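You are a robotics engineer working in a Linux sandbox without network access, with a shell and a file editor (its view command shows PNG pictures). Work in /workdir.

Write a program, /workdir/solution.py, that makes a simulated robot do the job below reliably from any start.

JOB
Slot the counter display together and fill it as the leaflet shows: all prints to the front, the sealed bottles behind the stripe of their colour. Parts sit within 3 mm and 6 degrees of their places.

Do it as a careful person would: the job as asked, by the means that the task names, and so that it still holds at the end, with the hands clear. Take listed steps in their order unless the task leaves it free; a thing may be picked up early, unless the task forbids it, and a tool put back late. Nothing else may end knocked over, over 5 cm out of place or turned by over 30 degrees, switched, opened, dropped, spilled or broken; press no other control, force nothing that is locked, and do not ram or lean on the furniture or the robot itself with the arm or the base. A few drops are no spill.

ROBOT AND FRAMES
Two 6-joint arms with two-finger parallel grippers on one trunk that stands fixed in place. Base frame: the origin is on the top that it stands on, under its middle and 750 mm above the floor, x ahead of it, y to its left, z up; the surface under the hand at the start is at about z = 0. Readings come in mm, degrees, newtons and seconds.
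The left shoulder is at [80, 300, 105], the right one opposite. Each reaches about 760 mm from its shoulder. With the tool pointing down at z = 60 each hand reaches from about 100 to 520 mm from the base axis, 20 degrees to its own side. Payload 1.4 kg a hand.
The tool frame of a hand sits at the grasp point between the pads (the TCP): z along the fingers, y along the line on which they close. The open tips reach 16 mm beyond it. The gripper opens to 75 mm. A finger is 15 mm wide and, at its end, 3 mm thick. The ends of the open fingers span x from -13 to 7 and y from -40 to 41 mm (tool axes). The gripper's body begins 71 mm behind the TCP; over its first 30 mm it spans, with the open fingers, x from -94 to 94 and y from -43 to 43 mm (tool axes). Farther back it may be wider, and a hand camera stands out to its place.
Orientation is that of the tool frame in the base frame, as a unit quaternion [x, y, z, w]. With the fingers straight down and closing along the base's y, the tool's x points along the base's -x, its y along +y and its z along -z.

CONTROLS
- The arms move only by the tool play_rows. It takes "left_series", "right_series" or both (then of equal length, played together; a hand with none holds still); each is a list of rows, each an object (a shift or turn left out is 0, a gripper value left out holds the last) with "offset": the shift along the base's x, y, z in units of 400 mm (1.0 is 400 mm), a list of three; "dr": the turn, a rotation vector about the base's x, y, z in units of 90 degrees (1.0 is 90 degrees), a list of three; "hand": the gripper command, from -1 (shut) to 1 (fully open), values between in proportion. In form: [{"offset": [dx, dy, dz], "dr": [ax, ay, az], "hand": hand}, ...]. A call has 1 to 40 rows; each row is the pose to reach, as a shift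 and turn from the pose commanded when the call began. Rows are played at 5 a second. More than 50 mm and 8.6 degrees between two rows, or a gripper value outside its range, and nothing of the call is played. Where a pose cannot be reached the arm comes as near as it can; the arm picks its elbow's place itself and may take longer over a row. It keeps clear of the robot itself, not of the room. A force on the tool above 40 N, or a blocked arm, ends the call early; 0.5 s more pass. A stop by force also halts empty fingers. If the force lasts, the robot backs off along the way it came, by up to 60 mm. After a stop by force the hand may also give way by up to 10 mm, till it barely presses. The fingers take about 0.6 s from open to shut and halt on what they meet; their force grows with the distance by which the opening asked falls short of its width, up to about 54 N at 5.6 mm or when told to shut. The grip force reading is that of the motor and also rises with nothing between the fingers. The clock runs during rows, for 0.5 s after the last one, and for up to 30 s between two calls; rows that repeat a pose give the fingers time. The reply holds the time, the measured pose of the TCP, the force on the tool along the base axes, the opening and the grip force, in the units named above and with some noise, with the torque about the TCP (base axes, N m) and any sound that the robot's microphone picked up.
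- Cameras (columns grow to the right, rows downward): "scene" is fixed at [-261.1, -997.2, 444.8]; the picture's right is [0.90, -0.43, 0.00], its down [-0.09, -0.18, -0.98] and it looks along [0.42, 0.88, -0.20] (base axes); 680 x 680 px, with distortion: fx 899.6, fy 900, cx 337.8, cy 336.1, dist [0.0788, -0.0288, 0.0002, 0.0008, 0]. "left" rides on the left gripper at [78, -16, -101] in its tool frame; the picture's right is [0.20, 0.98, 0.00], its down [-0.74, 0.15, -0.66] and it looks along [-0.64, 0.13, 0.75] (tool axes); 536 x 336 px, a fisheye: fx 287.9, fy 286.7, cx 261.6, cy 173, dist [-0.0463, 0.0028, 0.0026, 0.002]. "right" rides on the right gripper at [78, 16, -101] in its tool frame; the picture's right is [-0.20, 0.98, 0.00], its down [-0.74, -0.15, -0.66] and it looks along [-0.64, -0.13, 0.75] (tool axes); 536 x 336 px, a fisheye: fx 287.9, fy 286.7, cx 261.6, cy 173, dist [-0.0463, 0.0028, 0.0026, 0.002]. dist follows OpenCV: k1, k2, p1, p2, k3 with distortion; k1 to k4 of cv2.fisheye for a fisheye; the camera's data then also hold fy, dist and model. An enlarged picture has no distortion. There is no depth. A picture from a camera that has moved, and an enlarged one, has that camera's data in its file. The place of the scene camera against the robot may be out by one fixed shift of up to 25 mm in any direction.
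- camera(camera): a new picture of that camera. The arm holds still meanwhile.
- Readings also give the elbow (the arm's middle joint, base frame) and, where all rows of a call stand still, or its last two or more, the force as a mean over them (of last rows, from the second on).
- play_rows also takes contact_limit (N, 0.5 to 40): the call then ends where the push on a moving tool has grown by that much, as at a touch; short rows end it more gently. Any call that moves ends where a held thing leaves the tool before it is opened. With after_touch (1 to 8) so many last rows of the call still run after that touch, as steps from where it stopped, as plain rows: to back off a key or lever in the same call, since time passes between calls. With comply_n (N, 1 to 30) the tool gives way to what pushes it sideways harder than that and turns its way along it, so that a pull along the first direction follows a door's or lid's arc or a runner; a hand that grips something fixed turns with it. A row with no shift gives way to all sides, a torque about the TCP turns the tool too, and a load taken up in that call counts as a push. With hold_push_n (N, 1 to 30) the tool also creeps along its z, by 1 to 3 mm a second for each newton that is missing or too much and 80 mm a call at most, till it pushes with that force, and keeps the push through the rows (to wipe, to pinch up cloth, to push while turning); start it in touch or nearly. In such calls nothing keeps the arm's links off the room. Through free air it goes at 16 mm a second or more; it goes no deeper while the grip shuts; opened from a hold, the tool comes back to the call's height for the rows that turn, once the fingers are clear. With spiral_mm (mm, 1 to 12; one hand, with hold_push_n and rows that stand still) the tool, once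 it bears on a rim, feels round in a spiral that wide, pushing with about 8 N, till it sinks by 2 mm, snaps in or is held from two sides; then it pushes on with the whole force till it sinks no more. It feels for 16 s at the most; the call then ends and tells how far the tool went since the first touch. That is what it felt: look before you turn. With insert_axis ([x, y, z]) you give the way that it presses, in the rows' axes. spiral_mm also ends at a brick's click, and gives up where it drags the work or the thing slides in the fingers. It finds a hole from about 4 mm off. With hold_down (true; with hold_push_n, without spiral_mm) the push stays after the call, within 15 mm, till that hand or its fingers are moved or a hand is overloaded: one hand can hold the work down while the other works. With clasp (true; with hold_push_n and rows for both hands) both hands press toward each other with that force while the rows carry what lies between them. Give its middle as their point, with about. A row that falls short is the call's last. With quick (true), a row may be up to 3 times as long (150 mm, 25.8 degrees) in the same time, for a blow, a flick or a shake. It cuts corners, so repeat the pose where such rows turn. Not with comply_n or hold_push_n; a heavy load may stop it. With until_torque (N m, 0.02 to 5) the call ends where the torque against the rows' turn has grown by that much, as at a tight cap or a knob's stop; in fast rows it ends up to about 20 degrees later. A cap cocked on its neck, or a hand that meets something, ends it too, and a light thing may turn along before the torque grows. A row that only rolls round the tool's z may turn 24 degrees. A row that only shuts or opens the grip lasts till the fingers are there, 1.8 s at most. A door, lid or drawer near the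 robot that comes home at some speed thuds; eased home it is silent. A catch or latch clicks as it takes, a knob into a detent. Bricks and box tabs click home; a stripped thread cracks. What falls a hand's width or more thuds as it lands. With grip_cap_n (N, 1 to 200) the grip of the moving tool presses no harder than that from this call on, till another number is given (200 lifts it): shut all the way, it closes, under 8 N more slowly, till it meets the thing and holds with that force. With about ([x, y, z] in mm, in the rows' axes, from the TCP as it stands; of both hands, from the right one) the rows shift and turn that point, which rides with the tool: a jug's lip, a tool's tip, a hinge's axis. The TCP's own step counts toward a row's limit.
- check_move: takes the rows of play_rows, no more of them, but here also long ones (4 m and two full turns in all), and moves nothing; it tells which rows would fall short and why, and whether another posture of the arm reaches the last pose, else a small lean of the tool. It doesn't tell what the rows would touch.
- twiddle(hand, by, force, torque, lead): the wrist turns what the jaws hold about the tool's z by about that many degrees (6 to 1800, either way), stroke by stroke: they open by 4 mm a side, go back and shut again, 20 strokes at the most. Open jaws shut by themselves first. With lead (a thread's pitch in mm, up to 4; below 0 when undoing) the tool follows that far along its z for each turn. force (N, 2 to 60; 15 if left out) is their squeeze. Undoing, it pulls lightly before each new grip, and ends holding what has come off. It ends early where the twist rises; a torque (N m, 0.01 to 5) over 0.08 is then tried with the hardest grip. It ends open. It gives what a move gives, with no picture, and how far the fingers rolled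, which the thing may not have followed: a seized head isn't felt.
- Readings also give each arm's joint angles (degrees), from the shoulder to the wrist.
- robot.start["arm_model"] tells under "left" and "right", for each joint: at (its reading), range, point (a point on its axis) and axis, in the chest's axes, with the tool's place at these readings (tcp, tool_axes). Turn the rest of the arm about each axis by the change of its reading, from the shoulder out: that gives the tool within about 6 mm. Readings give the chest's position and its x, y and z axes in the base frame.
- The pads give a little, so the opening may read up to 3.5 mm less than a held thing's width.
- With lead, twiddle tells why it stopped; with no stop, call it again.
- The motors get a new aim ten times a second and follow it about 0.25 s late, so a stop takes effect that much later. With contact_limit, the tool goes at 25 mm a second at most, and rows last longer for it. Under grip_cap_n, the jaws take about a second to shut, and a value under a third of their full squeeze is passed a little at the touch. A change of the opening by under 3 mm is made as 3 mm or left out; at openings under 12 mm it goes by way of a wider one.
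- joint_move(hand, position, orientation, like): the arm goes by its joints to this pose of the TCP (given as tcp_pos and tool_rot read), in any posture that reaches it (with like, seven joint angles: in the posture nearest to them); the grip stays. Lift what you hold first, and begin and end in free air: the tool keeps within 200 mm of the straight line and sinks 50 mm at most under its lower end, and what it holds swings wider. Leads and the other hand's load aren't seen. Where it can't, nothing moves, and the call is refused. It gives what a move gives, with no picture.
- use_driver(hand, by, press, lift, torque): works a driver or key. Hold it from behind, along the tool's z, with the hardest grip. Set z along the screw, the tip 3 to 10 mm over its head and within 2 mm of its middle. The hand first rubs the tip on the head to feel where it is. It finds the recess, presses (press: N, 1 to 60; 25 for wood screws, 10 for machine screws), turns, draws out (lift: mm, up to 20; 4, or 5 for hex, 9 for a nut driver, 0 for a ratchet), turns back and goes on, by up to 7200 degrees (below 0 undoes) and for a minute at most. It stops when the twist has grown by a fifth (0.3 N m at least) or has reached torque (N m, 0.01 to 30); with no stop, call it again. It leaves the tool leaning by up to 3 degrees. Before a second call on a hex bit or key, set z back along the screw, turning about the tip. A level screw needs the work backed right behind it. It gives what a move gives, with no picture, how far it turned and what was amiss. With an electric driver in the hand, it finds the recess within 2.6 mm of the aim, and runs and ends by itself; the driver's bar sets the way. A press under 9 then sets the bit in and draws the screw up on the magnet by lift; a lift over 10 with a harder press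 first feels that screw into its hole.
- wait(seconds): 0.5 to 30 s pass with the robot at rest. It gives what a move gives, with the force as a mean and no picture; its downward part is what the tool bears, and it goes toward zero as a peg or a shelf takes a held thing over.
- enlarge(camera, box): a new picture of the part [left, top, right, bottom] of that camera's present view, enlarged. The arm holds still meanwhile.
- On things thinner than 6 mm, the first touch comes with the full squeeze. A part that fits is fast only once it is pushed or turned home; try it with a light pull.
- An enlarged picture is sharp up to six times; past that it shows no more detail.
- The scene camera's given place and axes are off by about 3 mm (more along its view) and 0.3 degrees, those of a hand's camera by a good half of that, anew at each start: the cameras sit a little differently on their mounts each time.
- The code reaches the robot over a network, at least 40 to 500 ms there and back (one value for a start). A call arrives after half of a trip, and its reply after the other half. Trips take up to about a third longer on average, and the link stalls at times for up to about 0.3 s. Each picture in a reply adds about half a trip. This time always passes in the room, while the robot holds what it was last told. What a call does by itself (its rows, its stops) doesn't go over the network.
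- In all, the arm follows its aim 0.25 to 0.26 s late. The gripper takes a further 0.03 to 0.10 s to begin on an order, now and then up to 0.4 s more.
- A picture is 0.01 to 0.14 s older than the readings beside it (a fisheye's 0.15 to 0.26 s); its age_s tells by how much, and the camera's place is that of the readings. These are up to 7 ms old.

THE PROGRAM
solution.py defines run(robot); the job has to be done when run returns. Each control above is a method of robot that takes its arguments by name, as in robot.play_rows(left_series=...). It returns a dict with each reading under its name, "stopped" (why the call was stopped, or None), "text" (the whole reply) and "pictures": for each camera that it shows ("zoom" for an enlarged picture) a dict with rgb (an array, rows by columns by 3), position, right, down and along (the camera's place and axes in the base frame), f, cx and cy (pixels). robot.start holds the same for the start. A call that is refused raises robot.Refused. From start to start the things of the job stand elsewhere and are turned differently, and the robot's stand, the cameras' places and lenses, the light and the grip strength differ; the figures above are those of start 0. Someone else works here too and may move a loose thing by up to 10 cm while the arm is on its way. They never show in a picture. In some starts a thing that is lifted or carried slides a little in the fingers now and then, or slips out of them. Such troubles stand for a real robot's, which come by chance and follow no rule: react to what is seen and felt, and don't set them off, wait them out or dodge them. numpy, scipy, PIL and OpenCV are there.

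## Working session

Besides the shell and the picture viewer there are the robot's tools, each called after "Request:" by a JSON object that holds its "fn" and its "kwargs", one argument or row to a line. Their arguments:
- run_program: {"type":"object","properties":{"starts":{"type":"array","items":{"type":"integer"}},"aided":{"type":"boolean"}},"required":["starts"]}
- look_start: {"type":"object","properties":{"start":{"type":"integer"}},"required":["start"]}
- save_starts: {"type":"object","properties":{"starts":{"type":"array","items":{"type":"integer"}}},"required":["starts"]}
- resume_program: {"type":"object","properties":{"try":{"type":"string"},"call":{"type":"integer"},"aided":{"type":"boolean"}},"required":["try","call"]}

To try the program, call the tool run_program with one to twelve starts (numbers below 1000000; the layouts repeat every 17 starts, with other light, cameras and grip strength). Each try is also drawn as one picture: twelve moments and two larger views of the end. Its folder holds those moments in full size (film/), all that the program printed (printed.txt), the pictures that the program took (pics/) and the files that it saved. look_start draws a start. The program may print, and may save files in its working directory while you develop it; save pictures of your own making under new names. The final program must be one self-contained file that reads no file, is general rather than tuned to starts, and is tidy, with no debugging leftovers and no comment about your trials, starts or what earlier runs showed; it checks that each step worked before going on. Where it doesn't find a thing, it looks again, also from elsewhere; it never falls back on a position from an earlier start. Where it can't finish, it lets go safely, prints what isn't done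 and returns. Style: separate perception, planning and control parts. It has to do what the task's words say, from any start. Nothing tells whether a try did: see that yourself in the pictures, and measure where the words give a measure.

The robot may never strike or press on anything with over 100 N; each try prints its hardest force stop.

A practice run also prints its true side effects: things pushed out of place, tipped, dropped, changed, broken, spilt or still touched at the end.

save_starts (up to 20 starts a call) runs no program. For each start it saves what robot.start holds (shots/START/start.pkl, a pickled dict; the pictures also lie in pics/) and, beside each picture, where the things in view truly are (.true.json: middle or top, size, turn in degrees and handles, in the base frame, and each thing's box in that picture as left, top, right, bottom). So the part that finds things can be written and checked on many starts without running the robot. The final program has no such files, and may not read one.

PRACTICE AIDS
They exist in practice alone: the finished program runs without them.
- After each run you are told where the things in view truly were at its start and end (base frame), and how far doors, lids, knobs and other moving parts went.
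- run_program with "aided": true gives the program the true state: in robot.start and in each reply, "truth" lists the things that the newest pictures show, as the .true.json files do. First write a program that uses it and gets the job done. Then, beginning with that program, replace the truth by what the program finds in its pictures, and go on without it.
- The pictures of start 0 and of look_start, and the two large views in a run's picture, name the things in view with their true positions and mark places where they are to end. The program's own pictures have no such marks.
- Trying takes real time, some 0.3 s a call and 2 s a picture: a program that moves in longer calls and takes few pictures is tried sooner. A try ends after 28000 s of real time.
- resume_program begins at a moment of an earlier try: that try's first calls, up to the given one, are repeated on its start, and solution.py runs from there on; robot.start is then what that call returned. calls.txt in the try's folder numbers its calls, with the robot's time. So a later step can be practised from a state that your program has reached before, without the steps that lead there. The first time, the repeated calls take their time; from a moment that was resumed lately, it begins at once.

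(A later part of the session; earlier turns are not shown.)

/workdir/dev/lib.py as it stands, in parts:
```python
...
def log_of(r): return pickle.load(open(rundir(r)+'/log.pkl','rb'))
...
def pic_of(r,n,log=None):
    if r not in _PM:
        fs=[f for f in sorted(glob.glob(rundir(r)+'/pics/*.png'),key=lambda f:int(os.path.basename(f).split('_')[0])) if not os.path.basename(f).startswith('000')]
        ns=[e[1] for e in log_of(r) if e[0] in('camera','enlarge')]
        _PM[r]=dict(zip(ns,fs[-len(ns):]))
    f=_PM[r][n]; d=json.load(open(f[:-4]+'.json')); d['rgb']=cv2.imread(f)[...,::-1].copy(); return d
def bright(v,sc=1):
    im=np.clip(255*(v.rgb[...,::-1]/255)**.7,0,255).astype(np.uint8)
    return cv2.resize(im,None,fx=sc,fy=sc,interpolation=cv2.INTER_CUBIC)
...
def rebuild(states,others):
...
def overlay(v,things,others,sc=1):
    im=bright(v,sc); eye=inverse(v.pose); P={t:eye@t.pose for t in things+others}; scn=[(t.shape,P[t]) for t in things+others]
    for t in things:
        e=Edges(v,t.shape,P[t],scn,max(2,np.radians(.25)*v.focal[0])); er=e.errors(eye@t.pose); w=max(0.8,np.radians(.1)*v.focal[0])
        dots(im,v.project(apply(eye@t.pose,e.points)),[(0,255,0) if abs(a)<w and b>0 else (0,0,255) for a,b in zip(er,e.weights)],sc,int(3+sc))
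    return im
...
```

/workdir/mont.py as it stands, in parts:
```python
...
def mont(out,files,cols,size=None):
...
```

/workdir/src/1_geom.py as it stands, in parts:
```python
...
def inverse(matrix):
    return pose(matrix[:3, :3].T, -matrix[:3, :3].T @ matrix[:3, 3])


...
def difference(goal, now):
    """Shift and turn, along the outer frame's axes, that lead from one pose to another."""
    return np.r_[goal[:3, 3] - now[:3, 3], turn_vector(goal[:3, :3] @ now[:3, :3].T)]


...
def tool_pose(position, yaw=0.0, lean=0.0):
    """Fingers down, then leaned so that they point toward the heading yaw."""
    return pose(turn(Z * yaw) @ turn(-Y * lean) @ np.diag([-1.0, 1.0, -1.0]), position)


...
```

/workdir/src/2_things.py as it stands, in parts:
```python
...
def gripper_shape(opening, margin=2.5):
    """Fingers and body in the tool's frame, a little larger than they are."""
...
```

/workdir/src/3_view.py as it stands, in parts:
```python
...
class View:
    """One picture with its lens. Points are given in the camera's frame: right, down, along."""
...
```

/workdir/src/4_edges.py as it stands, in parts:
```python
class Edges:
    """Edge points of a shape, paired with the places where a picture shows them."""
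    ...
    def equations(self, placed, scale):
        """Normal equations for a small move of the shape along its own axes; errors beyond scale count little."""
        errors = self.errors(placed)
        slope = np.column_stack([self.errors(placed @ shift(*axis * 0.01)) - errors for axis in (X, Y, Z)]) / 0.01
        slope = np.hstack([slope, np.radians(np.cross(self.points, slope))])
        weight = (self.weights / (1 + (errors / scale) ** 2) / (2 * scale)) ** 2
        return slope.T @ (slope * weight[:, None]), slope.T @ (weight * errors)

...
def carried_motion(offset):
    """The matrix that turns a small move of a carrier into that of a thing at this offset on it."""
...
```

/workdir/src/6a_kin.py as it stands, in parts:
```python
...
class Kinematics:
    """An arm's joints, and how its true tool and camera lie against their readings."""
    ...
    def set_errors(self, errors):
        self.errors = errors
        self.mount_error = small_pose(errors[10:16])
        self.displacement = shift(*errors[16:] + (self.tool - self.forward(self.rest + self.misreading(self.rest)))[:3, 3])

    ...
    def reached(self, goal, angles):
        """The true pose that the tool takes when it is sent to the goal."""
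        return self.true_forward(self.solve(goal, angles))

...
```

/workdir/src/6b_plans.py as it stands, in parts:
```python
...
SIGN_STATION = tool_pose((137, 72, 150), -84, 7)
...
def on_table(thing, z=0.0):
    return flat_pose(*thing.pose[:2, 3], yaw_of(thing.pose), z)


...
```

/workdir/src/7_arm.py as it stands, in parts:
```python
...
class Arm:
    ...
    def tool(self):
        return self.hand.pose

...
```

```bash
cd /workdir && cut -c1-200 runs/023_start2/trace.txt | head -50; cd dev; python3 - <<'E'
from lib import *
r='023_start2'; L=log_of(r); ims=[]
ns=[e[1] for e in L if e[0]=='camera']; print(ns)
for n in ns[1:3]:
    es=[e for e in L if e[0]=='fit' and e[1]==n]; v=View(pic_of(r,n))
    if not es: ims.append(bright(v,1.6)); continue
    e=es[0]; v.pose=e[2]['camera']; T,O=rebuild(e[2]['after'],e[2]['others'])
    ims.append(overlay(v,T+[o for o in O if o.name in('base','front board','right side board')],[o for o in O if o.name not in ('base','front board','right side board')],1.6))
mont('/workdir/v/a.png',ims,2,858)
E
```

```text
STEP 14 fit the sign call 422 t 676.8
  move 423 l [428. 364. 150.] miss [-3.   1.1 -0.3  0.2 -0.7  0.3] dq [-0.2 -0.2  0.4  0.3  0.1  0.1] sag [ 0.1 -0.  -0.5  0.1  0.1  0.3]
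  fit 424 base [293.7 291.7   0.8   0.2  -0.1  -0.3] 7 0.68
  move 425 r [363. 249. 239.] miss [-0.  -0.8 -8.7 -0.8  1.2 -0.3] dq [-0.1 -0.2  1.7 -0.6  0.1  0.7] sag [ 0.1  0.1 -0.1 -0.2  0.2  0.4]
  best_of 426 sign 1 0.36 play 1 [ 0.1 -0.   0.1  0.  -0.  -0.1]
  best_of 426 sign 1 0.37 play 5 [ 1.7 -0.  -0.2  0.1 -0.2 -0.1]
    search [313.7 311.7   0.    0.    0.   11.7] -1.00
  best_of 426 base 1 0.00 play 20 [ 0. -0. -0.  0.  0. -0.]
  FIND near base False [293.7 291.7   0.8   0.2  -0.1  -0.3]
  move 427 r [ 473. -103.  183.] miss [ 0.6 -0.3 -5.1 -1.2  0.4 -0.5] dq [ 0.3  0.2  0.2 -0.2  1.4  0.6] sag [ 0.1  0.1 -0.1 -0.2  0.2  0.4]
  TROUBLE 427 Moved('the base is not where it was')
  move 428 l [293. 216. 270.] miss [  3.2   1.4   0.5  -8.2 -23.7   0.2] dq [-0.3  0.2 -0.2 -0.5  0.2 -0.4] sag [ 0.1 -0.  -0.5  0.1  0.1  0.3]
    search [288. 436.   0.   0.   0. -34.] 0.34
  best_of 429 base 1 0.14 play 20 [ 1.4 -6.1  3.3  1.2 -1.2 -2.4]
  FIND  base False [293.7 291.7   0.8   0.2  -0.1  -0.3]
  move 430 l [289.  90. 316.] miss [ -0.8  -0.3   0.6 -12.9 -13.6  -0.2] dq [ 0.  -0.2  0.1 -0.  -0.   0.7] sag [ 0.1 -0.  -0.5  0.1  0.1  0.3]
    search [420. 252.   0.   0.   0.  10.] 0.32
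  best_of 431 base 1 0.12 play 20 [ 5.1  4.5 -0.1  2.1 -0.7  0.6]
  FIND  base False [293.7 291.7   0.8   0.2  -0.1  -0.3]
  move 432 l [259. 320. 271.] miss [ -0.5  -0.3   1.2   1.9 -17.5   0.7] dq [ 0.3 -0.  -0.3  0.2  0.4  0.5] sag [ 0.1 -0.  -0.5  0.1  0.1  0.3]
    search [484. 316.   0.   0.   0.  34.] 0.27
  FIND  base False [293.7 291.7   0.8   0.2  -0.1  -0.3]
  move 434 l [381. 229. 272.] miss [  1.3  -0.5   1.5  -3.4 -16.1   1.4] dq [ 0.1 -0.2  0.  -0.6  0.1  0.4] sag [ 0.1 -0.  -0.5  0.1  0.1  0.3]
    search [328. 102.   0.   0.   0.  16.] 0.29
  FIND  base False [293.7 291.7   0.8   0.2  -0.1  -0.3]
  move 436 l [381. 229. 272.] miss [ 0.  -0.8  0.6 -0.1 -0.1 -0. ] dq [ 0.2  0.  -0.1 -0.   0.1  0.1] sag [ 0.1 -0.  -0.5  0.1  0.1  0.3]
  move 437 r [472.  50. 197.] miss [-0.3  0.9 -6.1 -0.8  1.  -0.3] dq [ 0.2  0.5 -0.1  0.6  0.7  0.3] sag [ 0.1  0.1 -0.1 -0.2  0.2  0.4]
  move 438 r [473.  50. 186.] miss [ 0.8  1.  -6.4 -0.7  0.4 -0.3] dq [0.2 0.6 0.1 0.  0.6 0.1] sag [ 0.1  0.1 -0.1 -0.2  0.2  0.4]
  move 439 r [473.  50. 187.] miss [ 0.6  1.  -5.7 -0.6  0.5 -0.3] dq [ 0.2  0.5 -0.   0.2  0.6  0.1] sag [ 0.  -0.2 -0.1 -0.2 -0.2  0.4]
  move 440 r [472.  50. 191.] miss [-0.3  0.4 -1.7 -0.3  0.2 -0.1] dq [ 0.1  0.1 -0.   0.2  0.3  0.1] sag [-0.1 -0.6 -0.1 -0.4 -0.5  0.3]
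  move 441 r [472.  50. 191.] miss [-0.1  0.5 -1.6 -0.3  0.2 -0.3] dq [0.1 0.1 0.  0.1 0.4 0.2] sag [-0.2 -0.6 -0.1 -0.5 -0.7  0.3]
  move 442 r [472.  50. 168.] miss [ 0.2  0.4  0.6  0.5 -0.2  0.2] dq [-0.1 -0.1  0.3 -0.8 -0.4  0.2] sag [-0.2 -0.6 -0.1 -0.5 -0.7  0.3]
  move 444 r [ 472. -101.  194.] miss [-0.1 -0.7  6.3  0.4 -0.5 -0.1] dq [-0.2 -0.4 -0.5  0.4 -0.4 -0. ] sag [-0.2 -0.6 -0.1 -0.5 -0.7  0.3]
  move 445 r [ 472. -102.  195.] miss [-0.2 -0.2  0.8  0.2  0.  -0. ] dq [-0.1 -0.1  0.  -0.  -0.2  0.1] sag [-0.2 -0.6 -0.1 -0.5 -0.7  0.3]
END call 445 t 756.1 cpu 31.888983195
[424, 426, 429, 431, 433, 435]
```

View /workdir/v/a.png

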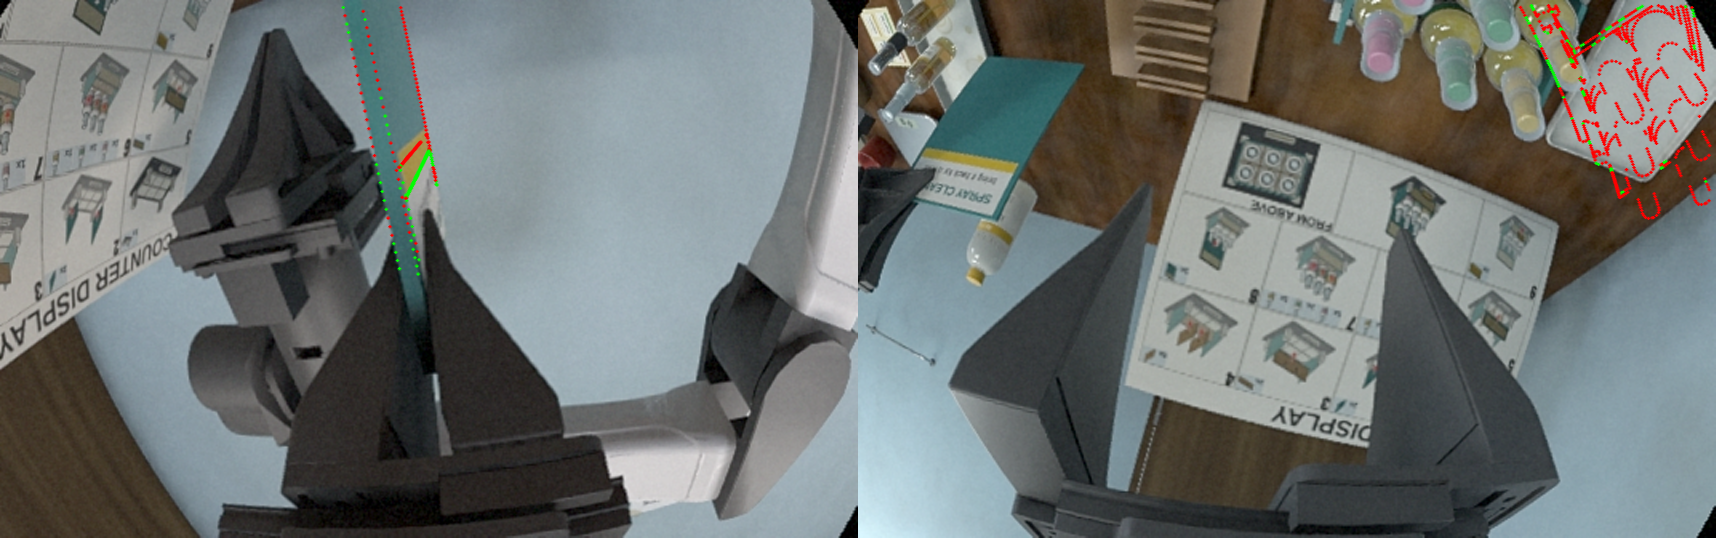

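```bash
cd /workdir/dev && cat > t43.py <<'E'
# which station shows the hovering sign against the display best
from lib import *
r='023_start2'; L=log_of(r)
e=[e for e in L if e[0]=='fit' and e[1]==426][0]; S,O=rebuild(e[2]['before'],e[2]['others']); sign=S[0]
ck=pickle.load(open('/workdir/runs/021_start2/ck13.pkl','rb')); kin=Kinematics(ck['start'],'left'); kin.set_errors(ck['arms'][0]['errors'])
v=View(pic_of(r,424)); e0=[e for e in L if e[0]=='fit' and e[1]==424][0]; lg=[o for o in e0[2]['others'] if o['name']=='gripper'][0]['pose']; mount=inverse(lg)@e0[2]['camera']
base=[o for o in O if o.name=='base'][0]; left=[o for o in O if o.name=='gripper'][0]
frame=[o for o in O if o.name=='base' or ('board' in o.name or 'divider' in o.name)]
View.find_steps=lambda s,p,n,c,e,r:(np.zeros(len(p)),np.full(len(p),20.))
def cov(tool,opening,rest=None):
    left.offset=tool; left.shape=gripper_shape(opening); v.pose=tool@mount; eye=inverse(v.pose); scn=[(t.shape,eye@t.pose) for t in O+S]
    def info(t):
        E=Edges(v,t.shape,eye@t.pose,scn,2); return E.equations(eye@t.pose,1.0)[0]*0.5,len(E.points)
    Hs,ns=info(sign); Hb=np.diag(1/np.array([4,4,4,.6,.6,.6])**2); nb=0
    for t in frame:
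        if 'divider' in t.name: continue
        H,n=info(t); A=carried_motion(inverse(base.pose)@t.pose); Hb+=A.T@H@A*(1 if t is base else .3); nb+=n
    A=carried_motion(inverse(base.pose)@sign.pose)
    C=np.linalg.inv(Hs+np.diag(1/np.array([8,8,8,2,2,2.])**2))+A@np.linalg.inv(Hb)@A.T
    return np.sqrt(np.diag(C)),ns,nb
if __name__=='__main__':
    B=on_table(base); R=[]
    for nm,st,op in (('near',SIGN_STATION,2),('far',tool_pose((137,150,150),-84,36),2)): print(nm,cov(kin.reached(B@st,kin.rest),op))
    for x,y in ((-110,0),(-110,70),(-100,130),(-60,130),(-60,170),(-10,140),(-10,190),(137,120),(137,170),(110,200)):
      for z in (150,200):
        aim=np.degrees(np.arctan2(-y,60-x))
        for dy in (-25,0,25):
          for lean in (15,30,45):
            g=B@tool_pose((x,y,z),aim+dy,lean); t=kin.reached(g,kin.rest); m=difference(t,g)
            if np.linalg.norm(m[:3])>3 or np.linalg.norm(m[3:])>6: continue
            for op in (2,75):
                c,ns,nb=cov(t,op); R.append((np.linalg.norm(c*(1,1,1,4,3,2)),x,y,z,round(aim+dy),lean,op,c,ns,nb))
    for a in sorted(R,key=lambda a:a[0])[:25]: print('%.2f'%a[0],*a[1:])
E
time OMP_NUM_THREADS=1 python3 t43.py
```

```text
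near (array([3.64, 1.38, 5.58, 0.87, 1.62, 0.52]), 185, 562)
far (array([6.85, 0.82, 4.42, 0.68, 1.83, 0.41]), 173, 765)
5.74 -10 140 200 -38 45 2 [2.32 1.99 1.87 0.92 0.69 0.78] 332 126
6.06 -60 130 200 -22 45 2 [1.55 2.93 1.75 0.98 0.66 0.93] 340 158
6.69 -100 130 200 -14 45 2 [1.22 2.77 1.37 1.25 0.56 1.2 ] 354 398
6.86 -10 140 200 -38 45 75 [2.25 1.95 1.97 1.22 0.95 0.79] 298 126
7.08 -60 130 200 -22 45 75 [1.52 2.91 1.81 1.33 0.71 0.92] 324 158
7.16 -110 0 200 25 45 75 [1.11 2.19 1.66 1.34 0.72 1.51] 208 246
7.69 -110 0 200 -25 45 75 [1.06 2.2  1.52 1.47 0.69 1.74] 209 349
7.85 -110 0 200 0 45 75 [1.25 2.13 1.59 1.5  0.65 1.82] 274 252
7.90 -110 70 200 3 45 2 [0.92 3.63 2.14 1.36 0.62 1.64] 275 134
8.27 -110 0 200 25 45 2 [1.02 2.   1.61 1.74 0.6  1.52] 257 246
8.36 -10 140 200 -38 30 75 [1.76 2.24 2.33 1.48 1.13 1.57] 179 658
8.44 -110 70 200 3 45 75 [0.96 3.68 2.17 1.55 0.59 1.64] 205 134
8.53 -60 130 200 -22 30 2 [2.26 3.75 3.08 1.3  1.06 1.32] 139 813
8.58 -100 130 200 -14 45 75 [1.25 2.81 1.54 1.79 0.7  1.23] 261 398
8.98 -60 130 150 -22 45 2 [2.5  4.44 2.12 1.39 1.02 1.56] 106 776
9.02 -110 0 200 0 45 2 [1.33 2.37 1.69 1.8  0.79 1.84] 139 252
9.11 -110 0 200 25 30 75 [1.01 3.2  2.6  1.71 0.86 1.7 ] 97 698
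9.45 -60 130 200 -22 30 75 [2.21 3.77 3.13 1.74 0.8  1.22] 170 813
9.53 -10 140 200 -38 30 2 [3.67 3.73 4.15 1.27 1.3  1.13] 141 658
9.57 -60 130 150 -22 30 2 [2.82 4.19 2.53 1.56 1.1  1.55] 61 1219
9.63 -60 130 150 -22 45 75 [2.52 4.6  2.16 1.7  0.79 1.49] 140 776
9.68 -110 0 200 -25 45 2 [1.18 2.55 1.59 2.04 0.61 1.82] 142 349
9.69 -110 0 150 25 45 75 [1.08 3.66 1.98 1.8  0.99 1.91] 73 702
9.72 -60 170 200 -30 30 2 [3.39 4.32 3.59 1.47 1.11 1.2 ] 154 1167
9.75 -60 130 200 -22 15 2 [2.27 3.5  3.4  1.64 1.31 1.37] 81 1322
real	0m11.722s
user	0m11.185s
sys	0m0.529s
```

```bash
cd /workdir && wc -l src/*.py dev/hooks.py && cat src/8_job.py
```

```text
  164 src/1_geom.py
  184 src/2_things.py
   64 src/3_view.py
  194 src/4_edges.py
   77 src/4b_bottles.py
  157 src/5_scene.py
  113 src/6a_kin.py
   93 src/6b_plans.py
  177 src/7_arm.py
  391 src/8_job.py
  141 dev/hooks.py
 1755 total


class Job:
    """The leaflet's steps."""

    def __init__(self, robot):
        self.left, self.right = Arm(robot, "left"), Arm(robot, "right")
        self.scene = Scene([self.left.hand, self.right.hand])
        self.base, self.rack, self.boards = self.scene.base, self.scene.rack, self.scene.boards

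    def steps(self):
        """The sign is taken up first because it stands in the way of the boards beside it."""
        steps = [("find the base and the rack", self.survey), ("take up the sign", self.take_sign)]
        steps += [("fit the " + name, partial(self.fit_board, self.boards[name])) for name in FRAME]
        for row, x in (("back", PITCH / 2 - 0.4), ("front", -PITCH / 2)):
            for column, y in (("right", -PITCH), ("middle", 0), ("left", PITCH)):
                steps.append((f"fill the {row} {column} cell", partial(self.fit_bottle, x, y)))
        return steps + [("fit the sign", self.fit_sign),
                        ("fit the price ticket", partial(self.fit_board, self.boards["price ticket"])),
                        ("stand the price ticket upright", self.right_ticket)]

    # ---- finding the base and the rack

    def survey(self):
        arm = self.left
        for each in (self.left, self.right):
            each.move(raised(each.tool))
        view = self.find([self.base, self.rack])
        self.calibrate(arm, [on_table(self.base) @ station for station in LEFT_STATIONS], view)
        view = arm.look()
        self.scene.update(view, [self.base])
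        self.scene.note_white(view)

    def find(self, missing):
        """Searches from one station after another till the things are found. Returns the last picture."""
        arm, lift = self.left, 100 if self.scene.bottles else 0
        for station in SEARCH_STATIONS:
            arm.move(raised(arm.tool, lift), shift(z=lift) @ station, opening=None if arm.load else 75)
            view = arm.look()
            missing = [root for root in missing if not self.scene.find(view, root)]
            if not missing:
                return view
        raise Trouble(f"the {missing[0].name} is not found")

    def calibrate(self, arm, stations, view=None, known=()):
        """Looks at the base and the rack from several stations, and learns the arm's errors from that."""
        sightings, misses = [], []
        for station in [None] * (view is not None) + stations:
            if station is not None:
                arm.move(station, opening=10)
                arm.learn()
                view = arm.look()
            for root in (self.rack, self.base) if known else (self.base, self.rack):
                seen = self.scene.sight(view, root, roughly=len(sightings) < 4)
                if seen is not None:
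                    sightings.append(Sighting(arm.angles, arm.read_camera, root, seen))
                    misses = calibrate(arm.kinematics, sightings, known)
                    arm.locate(view.read_pose)
                    view.pose = arm.camera
        agreeing = [sighting.thing for sighting, miss in zip(sightings, misses) if miss < 8]
        if len(agreeing) < 4 or agreeing.count(self.rack) < 2:
            arm.kinematics.set_errors(0 * arm.kinematics.errors)
            arm.locate(view.read_pose)
            raise Moved(self.rack)

    # ---- bringing a held part into its seat

    def tool_for(self, arm, part, place):
        """The tool's pose that brings a held part to a place given from its seat."""
        return self.base.pose @ part.seat @ place @ inverse(part.pose) @ arm.tool

    def place_of(self, part):
        return inverse(self.base.pose @ part.seat) @ part.pose

    def watch(self, arm, part, close=True):
        """Looks at a held part and the display, with the left hand's camera. Returns how well the display agrees."""
        scene, bottle = self.scene, isinstance(part, Bottle)
        around = np.vstack([apply(part.pose, part.foot * 1.2), apply(self.base.pose @ part.seat, part.foot * 1.2)])
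        around = np.vstack([around + 25 * axis for axis in (X, -X, Y, -Y)])
        if bottle:
            around = np.vstack([around, apply(part.pose, part.shape.corners)])
        view = self.left.look(around if close else None)
        reaches = FINE if close and arm is self.left else COARSE
        base_was = self.base.pose
        agreement = scene.update(view, scene.frame(), reaches)
        if bottle:
            scene.follow(view, part, BOTTLE_HOLD, reaches)
            scene.note_print(view, part)
            arm.lead_with(part)
        elif arm is self.right:
            carry_along(part, base_was, self.base.pose)
            scene.follow(view, part, SIGN_HOLD, reaches)
            arm.lead_with(part)
        else:
            scene.follow_board(view, part, reaches)
        return agreement

    def hover(self, arm, part, place, within):
        """Brings a held part to a place by sight."""
        for _ in range(5):
            goal = self.tool_for(arm, part, place)
            arm.move(goal, step=12)
            arm.correct(goal, within, 2)
            self.watch(arm, part)
            miss = np.abs(apply(self.place_of(part), part.foot) - apply(place, part.foot)).max(axis=0)
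            if np.all(miss < (1.3 * within, within, 3)):
                return

    def pass_gate(self, arm, part, over, inside, within):
        """Lowers a held part into a slot. Where it lands on the rim, it starts again from against its slide."""
        bias = np.eye(4)
        for _ in range(6):
            self.hover(arm, part, bias @ over, within)
            before = self.place_of(part)[:3, 3]
            arm.move(self.tool_for(arm, part, bias @ inside), step=2.5)
            self.watch(arm, part)
            if np.max((apply(self.place_of(part), part.foot) - apply(inside, part.foot))[:, 2]) < 7:
                return
            bias = shift(*np.clip(0.3 * (before - self.place_of(part)[:3, 3]), -1.2, 1.2)[:2])
        arm.move(shift(z=15) @ arm.tool, step=8)
        raise Trouble("it does not enter its slot")

    def lower(self, arm, part, plan):
        """Brings a held part down into its seat. Returns its place there, also where it drops the last of the way."""
        if self.watch(arm, part, close=False) < 0.2 and self.watch(arm, part, close=False) < 0.2:
            raise Moved(self.base)
        for place in plan.way:
            self.hover(arm, part, place, 2.0)
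        self.pass_gate(arm, part, *plan.gates[0], plan.within)
        try:
            for over, inside in plan.gates[1:]:
                self.pass_gate(arm, part, over, inside, plan.within)
            for press in (5, 8, 11):
                arm.move(self.tool_for(arm, part, shift(z=-press) @ plan.home), step=5)
                self.watch(arm, part)
                if apply(self.place_of(part), part.foot)[:, 2].max() < 2:
                    break
            arm.move(self.tool_for(arm, part, shift(z=-1) @ plan.home))
        except Slipped:
            return shift(z=4)
        return self.place_of(part)

    def sits(self, part, plan):
        """Looks whether a part that was let go sits in its place."""
        for points in (None, apply(part.pose, 1.2 * part.shape.corners)):
            view = self.left.look(points)
            self.scene.update(view, [thing for thing in self.scene.frame() if thing is not part])
            self.scene.best_of(view, part, [part.seat @ plan.home, part.offset], LET_GO)
            if np.abs(apply(self.place_of(part), part.foot) - part.foot).max() < 3.5:
                part.home, part.play = part.seat, np.array(plan.play, float)
                return True
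        return False

    def put_in(self, arm, part, plan):
        """Puts a held part into its seat. Where it is then seen not to sit, it is taken again."""
        grasp = inverse(part.offset)
        for tries_left in (2, 1, 0):
            place = self.lower(arm, part, plan)
            arm.release()
            part.put(self.base, part.seat @ place, LET_GO)
            arm.move(plan.away @ arm.tool, step=12)
            if self.sits(part, plan):
                return
            if not tries_left or not self.grasp(arm, part, part.pose @ grasp):
                raise Stuck("it does not sit in its place")
            arm.move(shift(z=plan.gates[0][0][2, 3] - self.place_of(part)[2, 3]) @ arm.tool, step=7)

    def grasp(self, arm, part, goal):
        """Goes the last of the way to a part and grips it. Returns whether it is held; if not, the hand goes back."""
        before = arm.tool
        arm.move(goal, step=8)
        arm.correct(goal, 1.2, 2)
        if not arm.grip(part):
            arm.move(before, step=12)
        return arm.load is part

    # ---- boards

    def pick(self, arm, board, approach):
        """Takes a board by its faces and draws it up out of the rack."""
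        def goal():
            return on_table(board, board.pose[2, 3]) @ PLANS[board.name].grasp

        arm.move(approach @ goal(), opening=24)
        if self.scene.update(arm.look(), self.scene.on(self.rack), COARSE) < 0.3:
            raise Moved(self.rack)
        near = moved(goal(), 0.2 * six_of(approach))
        arm.move(near, step=20)
        arm.correct(near, 1.5)
        self.scene.update(arm.look(), self.scene.on(self.rack))
        held = goal()
        if not self.grasp(arm, board, held):
            arm.move(approach @ held, step=12)
            raise Trouble("the fingers missed it")
        arm.move(shift(z=28) @ held, step=7)

    def fit_board(self, board):
        arm, plan = self.left, PLANS[board.name]
        if arm.load is None:
            arm.move(raised(arm.tool), raised(on_table(board) @ plan.grasp), opening=24)
            self.pick(arm, board, shift(z=55))
            arm.move(shift(0, 30, 70) @ arm.tool)
        start = self.tool_for(arm, board, plan.way[0])
        lift = shift(z=max(100 - self.place_of(board)[2, 3], 0))
        arm.move(lift @ arm.tool, shift(z=100 - plan.way[0][2, 3]) @ start, shift(z=6) @ start)
        self.put_in(arm, board, plan)

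    def take_sign(self):
        arm = self.right
        self.left.move(raised(self.left.tool), on_table(self.base) @ LEFT_STATIONS[-1])
        self.calibrate(arm, [on_table(self.rack) @ station for station in RIGHT_STATIONS], known=(self.base, self.rack))
        self.pick(arm, self.boards["sign"], shift(y=-60))
        arm.move(shift(0, -150, 5) @ arm.tool, step=20)

    def aim_sign(self):
        """Sees with the right hand's own camera how the sign stands against the display."""
        arm, sign = self.right, self.boards["sign"]
        view = arm.look()
        self.scene.follow_board(view, sign, COARSE)
        seen = self.scene.sight(view, self.base, roughly=True)
        if seen is None:
            raise Moved(self.base)
        carry_along(sign, view.pose @ seen, self.base.pose)

    def fit_sign(self):
        """The right hand brings the sign, and the left one watches from behind the display."""
        arm, sign, plan = self.right, self.boards["sign"], PLANS["sign"]
        if arm.load is None:
            raise Stuck("it is no longer in the hand")
        station = on_table(self.base) @ SIGN_STATION
        self.left.move(raised(self.left.tool), shift(0, 40, 30) @ station, station, opening=2)
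        if self.scene.update(self.left.look(), self.scene.frame(), COARSE) < 0.2:
            raise Moved(self.base)
        waiting, start = arm.tool, shift(10, 0, 12) @ self.tool_for(arm, sign, plan.way[0])
        arm.move(shift(0, -200, 5) @ start, start, step=25)
        try:
            self.aim_sign()
            self.put_in(arm, sign, plan)
        except Trouble:
            arm.move(shift(z=start[2, 3] - arm.tool[2, 3]) @ arm.tool, start, shift(0, -200, 5) @ start, waiting, step=15)
            raise
        arm.move(shift(30, -330, 30) @ arm.tool, step=25)
        self.left.move(*(on_table(self.base) @ tool_pose((x, y, 175), -90) for x, y in ((135, 130), (-100, 130), (-100, -60))))

    def right_ticket(self):
        """The ticket has play enough to lean. Where it does, the fingers close loosely about its top to stand it up."""
        arm, ticket, bias = self.left, self.boards["price ticket"], 0.0
        for tried in range(6):
            view = arm.look(apply(self.base.pose @ ticket.seat, ticket.shape.corners * (2.5, 40, 1)))
            self.scene.update(view, [thing for thing in self.scene.frame() if thing is not ticket])
            lean = self.scene.note_lean(view, ticket)
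            if -6.6 < lean < 3:
                arm.move(shift(-40, 0, 100) @ arm.tool)
                return
            bias += 0.8 * np.sign(lean) * (tried > 0)
            goal = self.base.pose @ ticket.seat @ astride_ticket(1.1 * np.sign(lean) + bias) @ inverse(arm.hand.pads)
            arm.move(shift(z=12) @ goal, goal, step=5, opening=20)
            arm.correct(goal, 0.7, 2)
            for opening in (4.2, 20):
                arm.set_fingers(opening)
            arm.move(shift(z=25) @ goal, step=8)
        raise Trouble("it leans")

    # ---- bottles

    def read_stripes(self):
        arm = self.left
        for lift in (0, 25):
            arm.move(raised(arm.tool), on_table(self.base, lift) @ STRIPE_STATION, opening=75)
            view = arm.look()
            self.scene.update(view, self.scene.frame(), COARSE)
            if self.scene.note_stripes(view):
                return
        self.scene.stripes = {}
        raise Trouble("the stripes cannot be read")

    def find_bottles(self, stations):
        arm, views = self.left, []
        for station in stations:
            arm.move(raised(arm.tool), on_table(self.base) @ station, opening=75)
            views.append(arm.look())
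        self.scene.note_bottles(views)

    def sight_bottle(self, bottle):
        """Looks at a loose bottle from where the hand is. Returns whether it stands about where it was."""
        view = self.left.look(apply(bottle.pose, bottle.shape.corners * (1.8, 1.8, 1)))
        x, y = bottle.pose[:2, 3]
        spots = [spot for spot in self.scene.loose_spots([view], (x - 20, x + 20), (y - 20, y + 20)) if spot[1] == bottle.kind]
        if not spots:
            return False
        bottle.put(None, flat_pose(*spots[0][2:], yaw_of(bottle.pose), 3), STANDING)
        return self.scene.update(view, [bottle], COARSE) > 0.45 and self.scene.note_print(view, bottle)

    def take_bottle(self, bottle):
        """Takes a bottle by its cover from above. Returns whether that worked."""
        arm = self.left
        station = flat_pose(*bottle.pose[:2, 3], bearing(arm.kinematics, bottle.pose)) @ tool_pose((-40, 0, 165), 0, 10)
        arm.move(raised(arm.tool), station, opening=50)
        arm.learn()
        if not self.sight_bottle(bottle):
            return False
        grasp, flip = bottle_grasp(arm.kinematics, bottle, self.base.pose @ bottle.seat)
        bottle.offset = bottle.offset @ flat_pose(0, 0, flip)
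        for height in (38, 14):
            goal = shift(z=height) @ on_table(bottle, bottle.pose[2, 3]) @ grasp
            arm.move(goal, step=15 if height < 20 else 35, opening=42)
            arm.correct(goal, 2)
            if not self.sight_bottle(bottle):
                return False
        if not self.grasp(arm, bottle, on_table(bottle, bottle.pose[2, 3]) @ grasp):
            return False
        arm.lead_with(bottle)
        arm.move(shift(z=25) @ arm.tool, step=10)
        return True

    def fetch_bottle(self, kind, seat):
        for stations in (None, BOTTLE_STATIONS, BOTTLE_STATIONS, MORE_BOTTLE_STATIONS, MORE_BOTTLE_STATIONS):
            if stations:
                self.find_bottles(stations)
            for bottle in self.scene.bottles:
                if bottle.kind == kind and bottle.carrier is None:
                    bottle.seat = seat
                    if self.take_bottle(bottle):
                        return
        raise Trouble(f"no {kind} bottle is found")

    def fit_bottle(self, x, y):
        arm = self.left
        if not self.scene.stripes:
            self.read_stripes()
        if arm.load is None:
            self.fetch_bottle(self.scene.stripes[y], flat_pose(x, y, 0, TILE_TOP))
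        bottle = arm.load
        above = [self.tool_for(arm, bottle, shift(z=z)) for z in (CARRY_HEIGHT - TILE_TOP, 112)]
        arm.move(shift(z=CARRY_HEIGHT - bottle.pose[2, 3]) @ arm.tool, *above, step=25)
        self.put_in(arm, bottle, BOTTLE_PLAN)

    # ---- when things go wrong

    def attempt(self, step):
        """Does a step, and starts it again where it fails."""
        for tries_left in (2, 1, 0):
            try:
                return step()
            except Moved as moved_thing:
                if not tries_left:
                    raise
                self.find([moved_thing.thing])
            except Stuck:
                raise
            except Trouble:
                if not tries_left:
                    raise

    def put_back(self, arm):
        """Sets what a hand holds back where it was taken, feeling for its slot."""
        over = shift(z=25) @ arm.taken_at
        height = max(arm.tool[2, 3] + 20, over[2, 3] + (125 if arm is self.left else 5))
        arm.move(*(shift(z=height - tool[2, 3]) @ tool for tool in (arm.tool, over)), step=20)
        for aside in (0, 1.5, -1.5, 3, -3):
            arm.move(over @ shift(y=aside), step=20)
            arm.correct(over @ shift(y=aside), 0.8, 3)
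            arm.move(arm.taken_at @ shift(y=aside), step=4)
            if arm.tool[2, 3] < arm.taken_at[2, 3] + 9:
                break
        arm.release()
        arm.move((shift(z=60) if arm is self.left else shift(0, -150, 20)) @ arm.tool, step=15)

    def stand_down(self):
        """Empties the hands and lifts them clear."""
        for arm in (self.left, self.right):
            try:
                if arm.load is not None:
                    self.put_back(arm)
                arm.move(raised(arm.tool))
            except Trouble as trouble:
                print(f"Could not empty the {arm.side} hand: {trouble}.")


def run(robot):
    job = Job(robot)
    steps = job.steps()
    for done, (name, step) in enumerate(steps):
        try:
            job.attempt(step)
        except (Trouble, robot.Refused) as trouble:
            print(f"Could not {name}: {trouble}.")
            job.stand_down()
            print("Not done:", "; ".join(name for name, _ in steps[done:]))
            return
    print("The display is put together and filled.")
```

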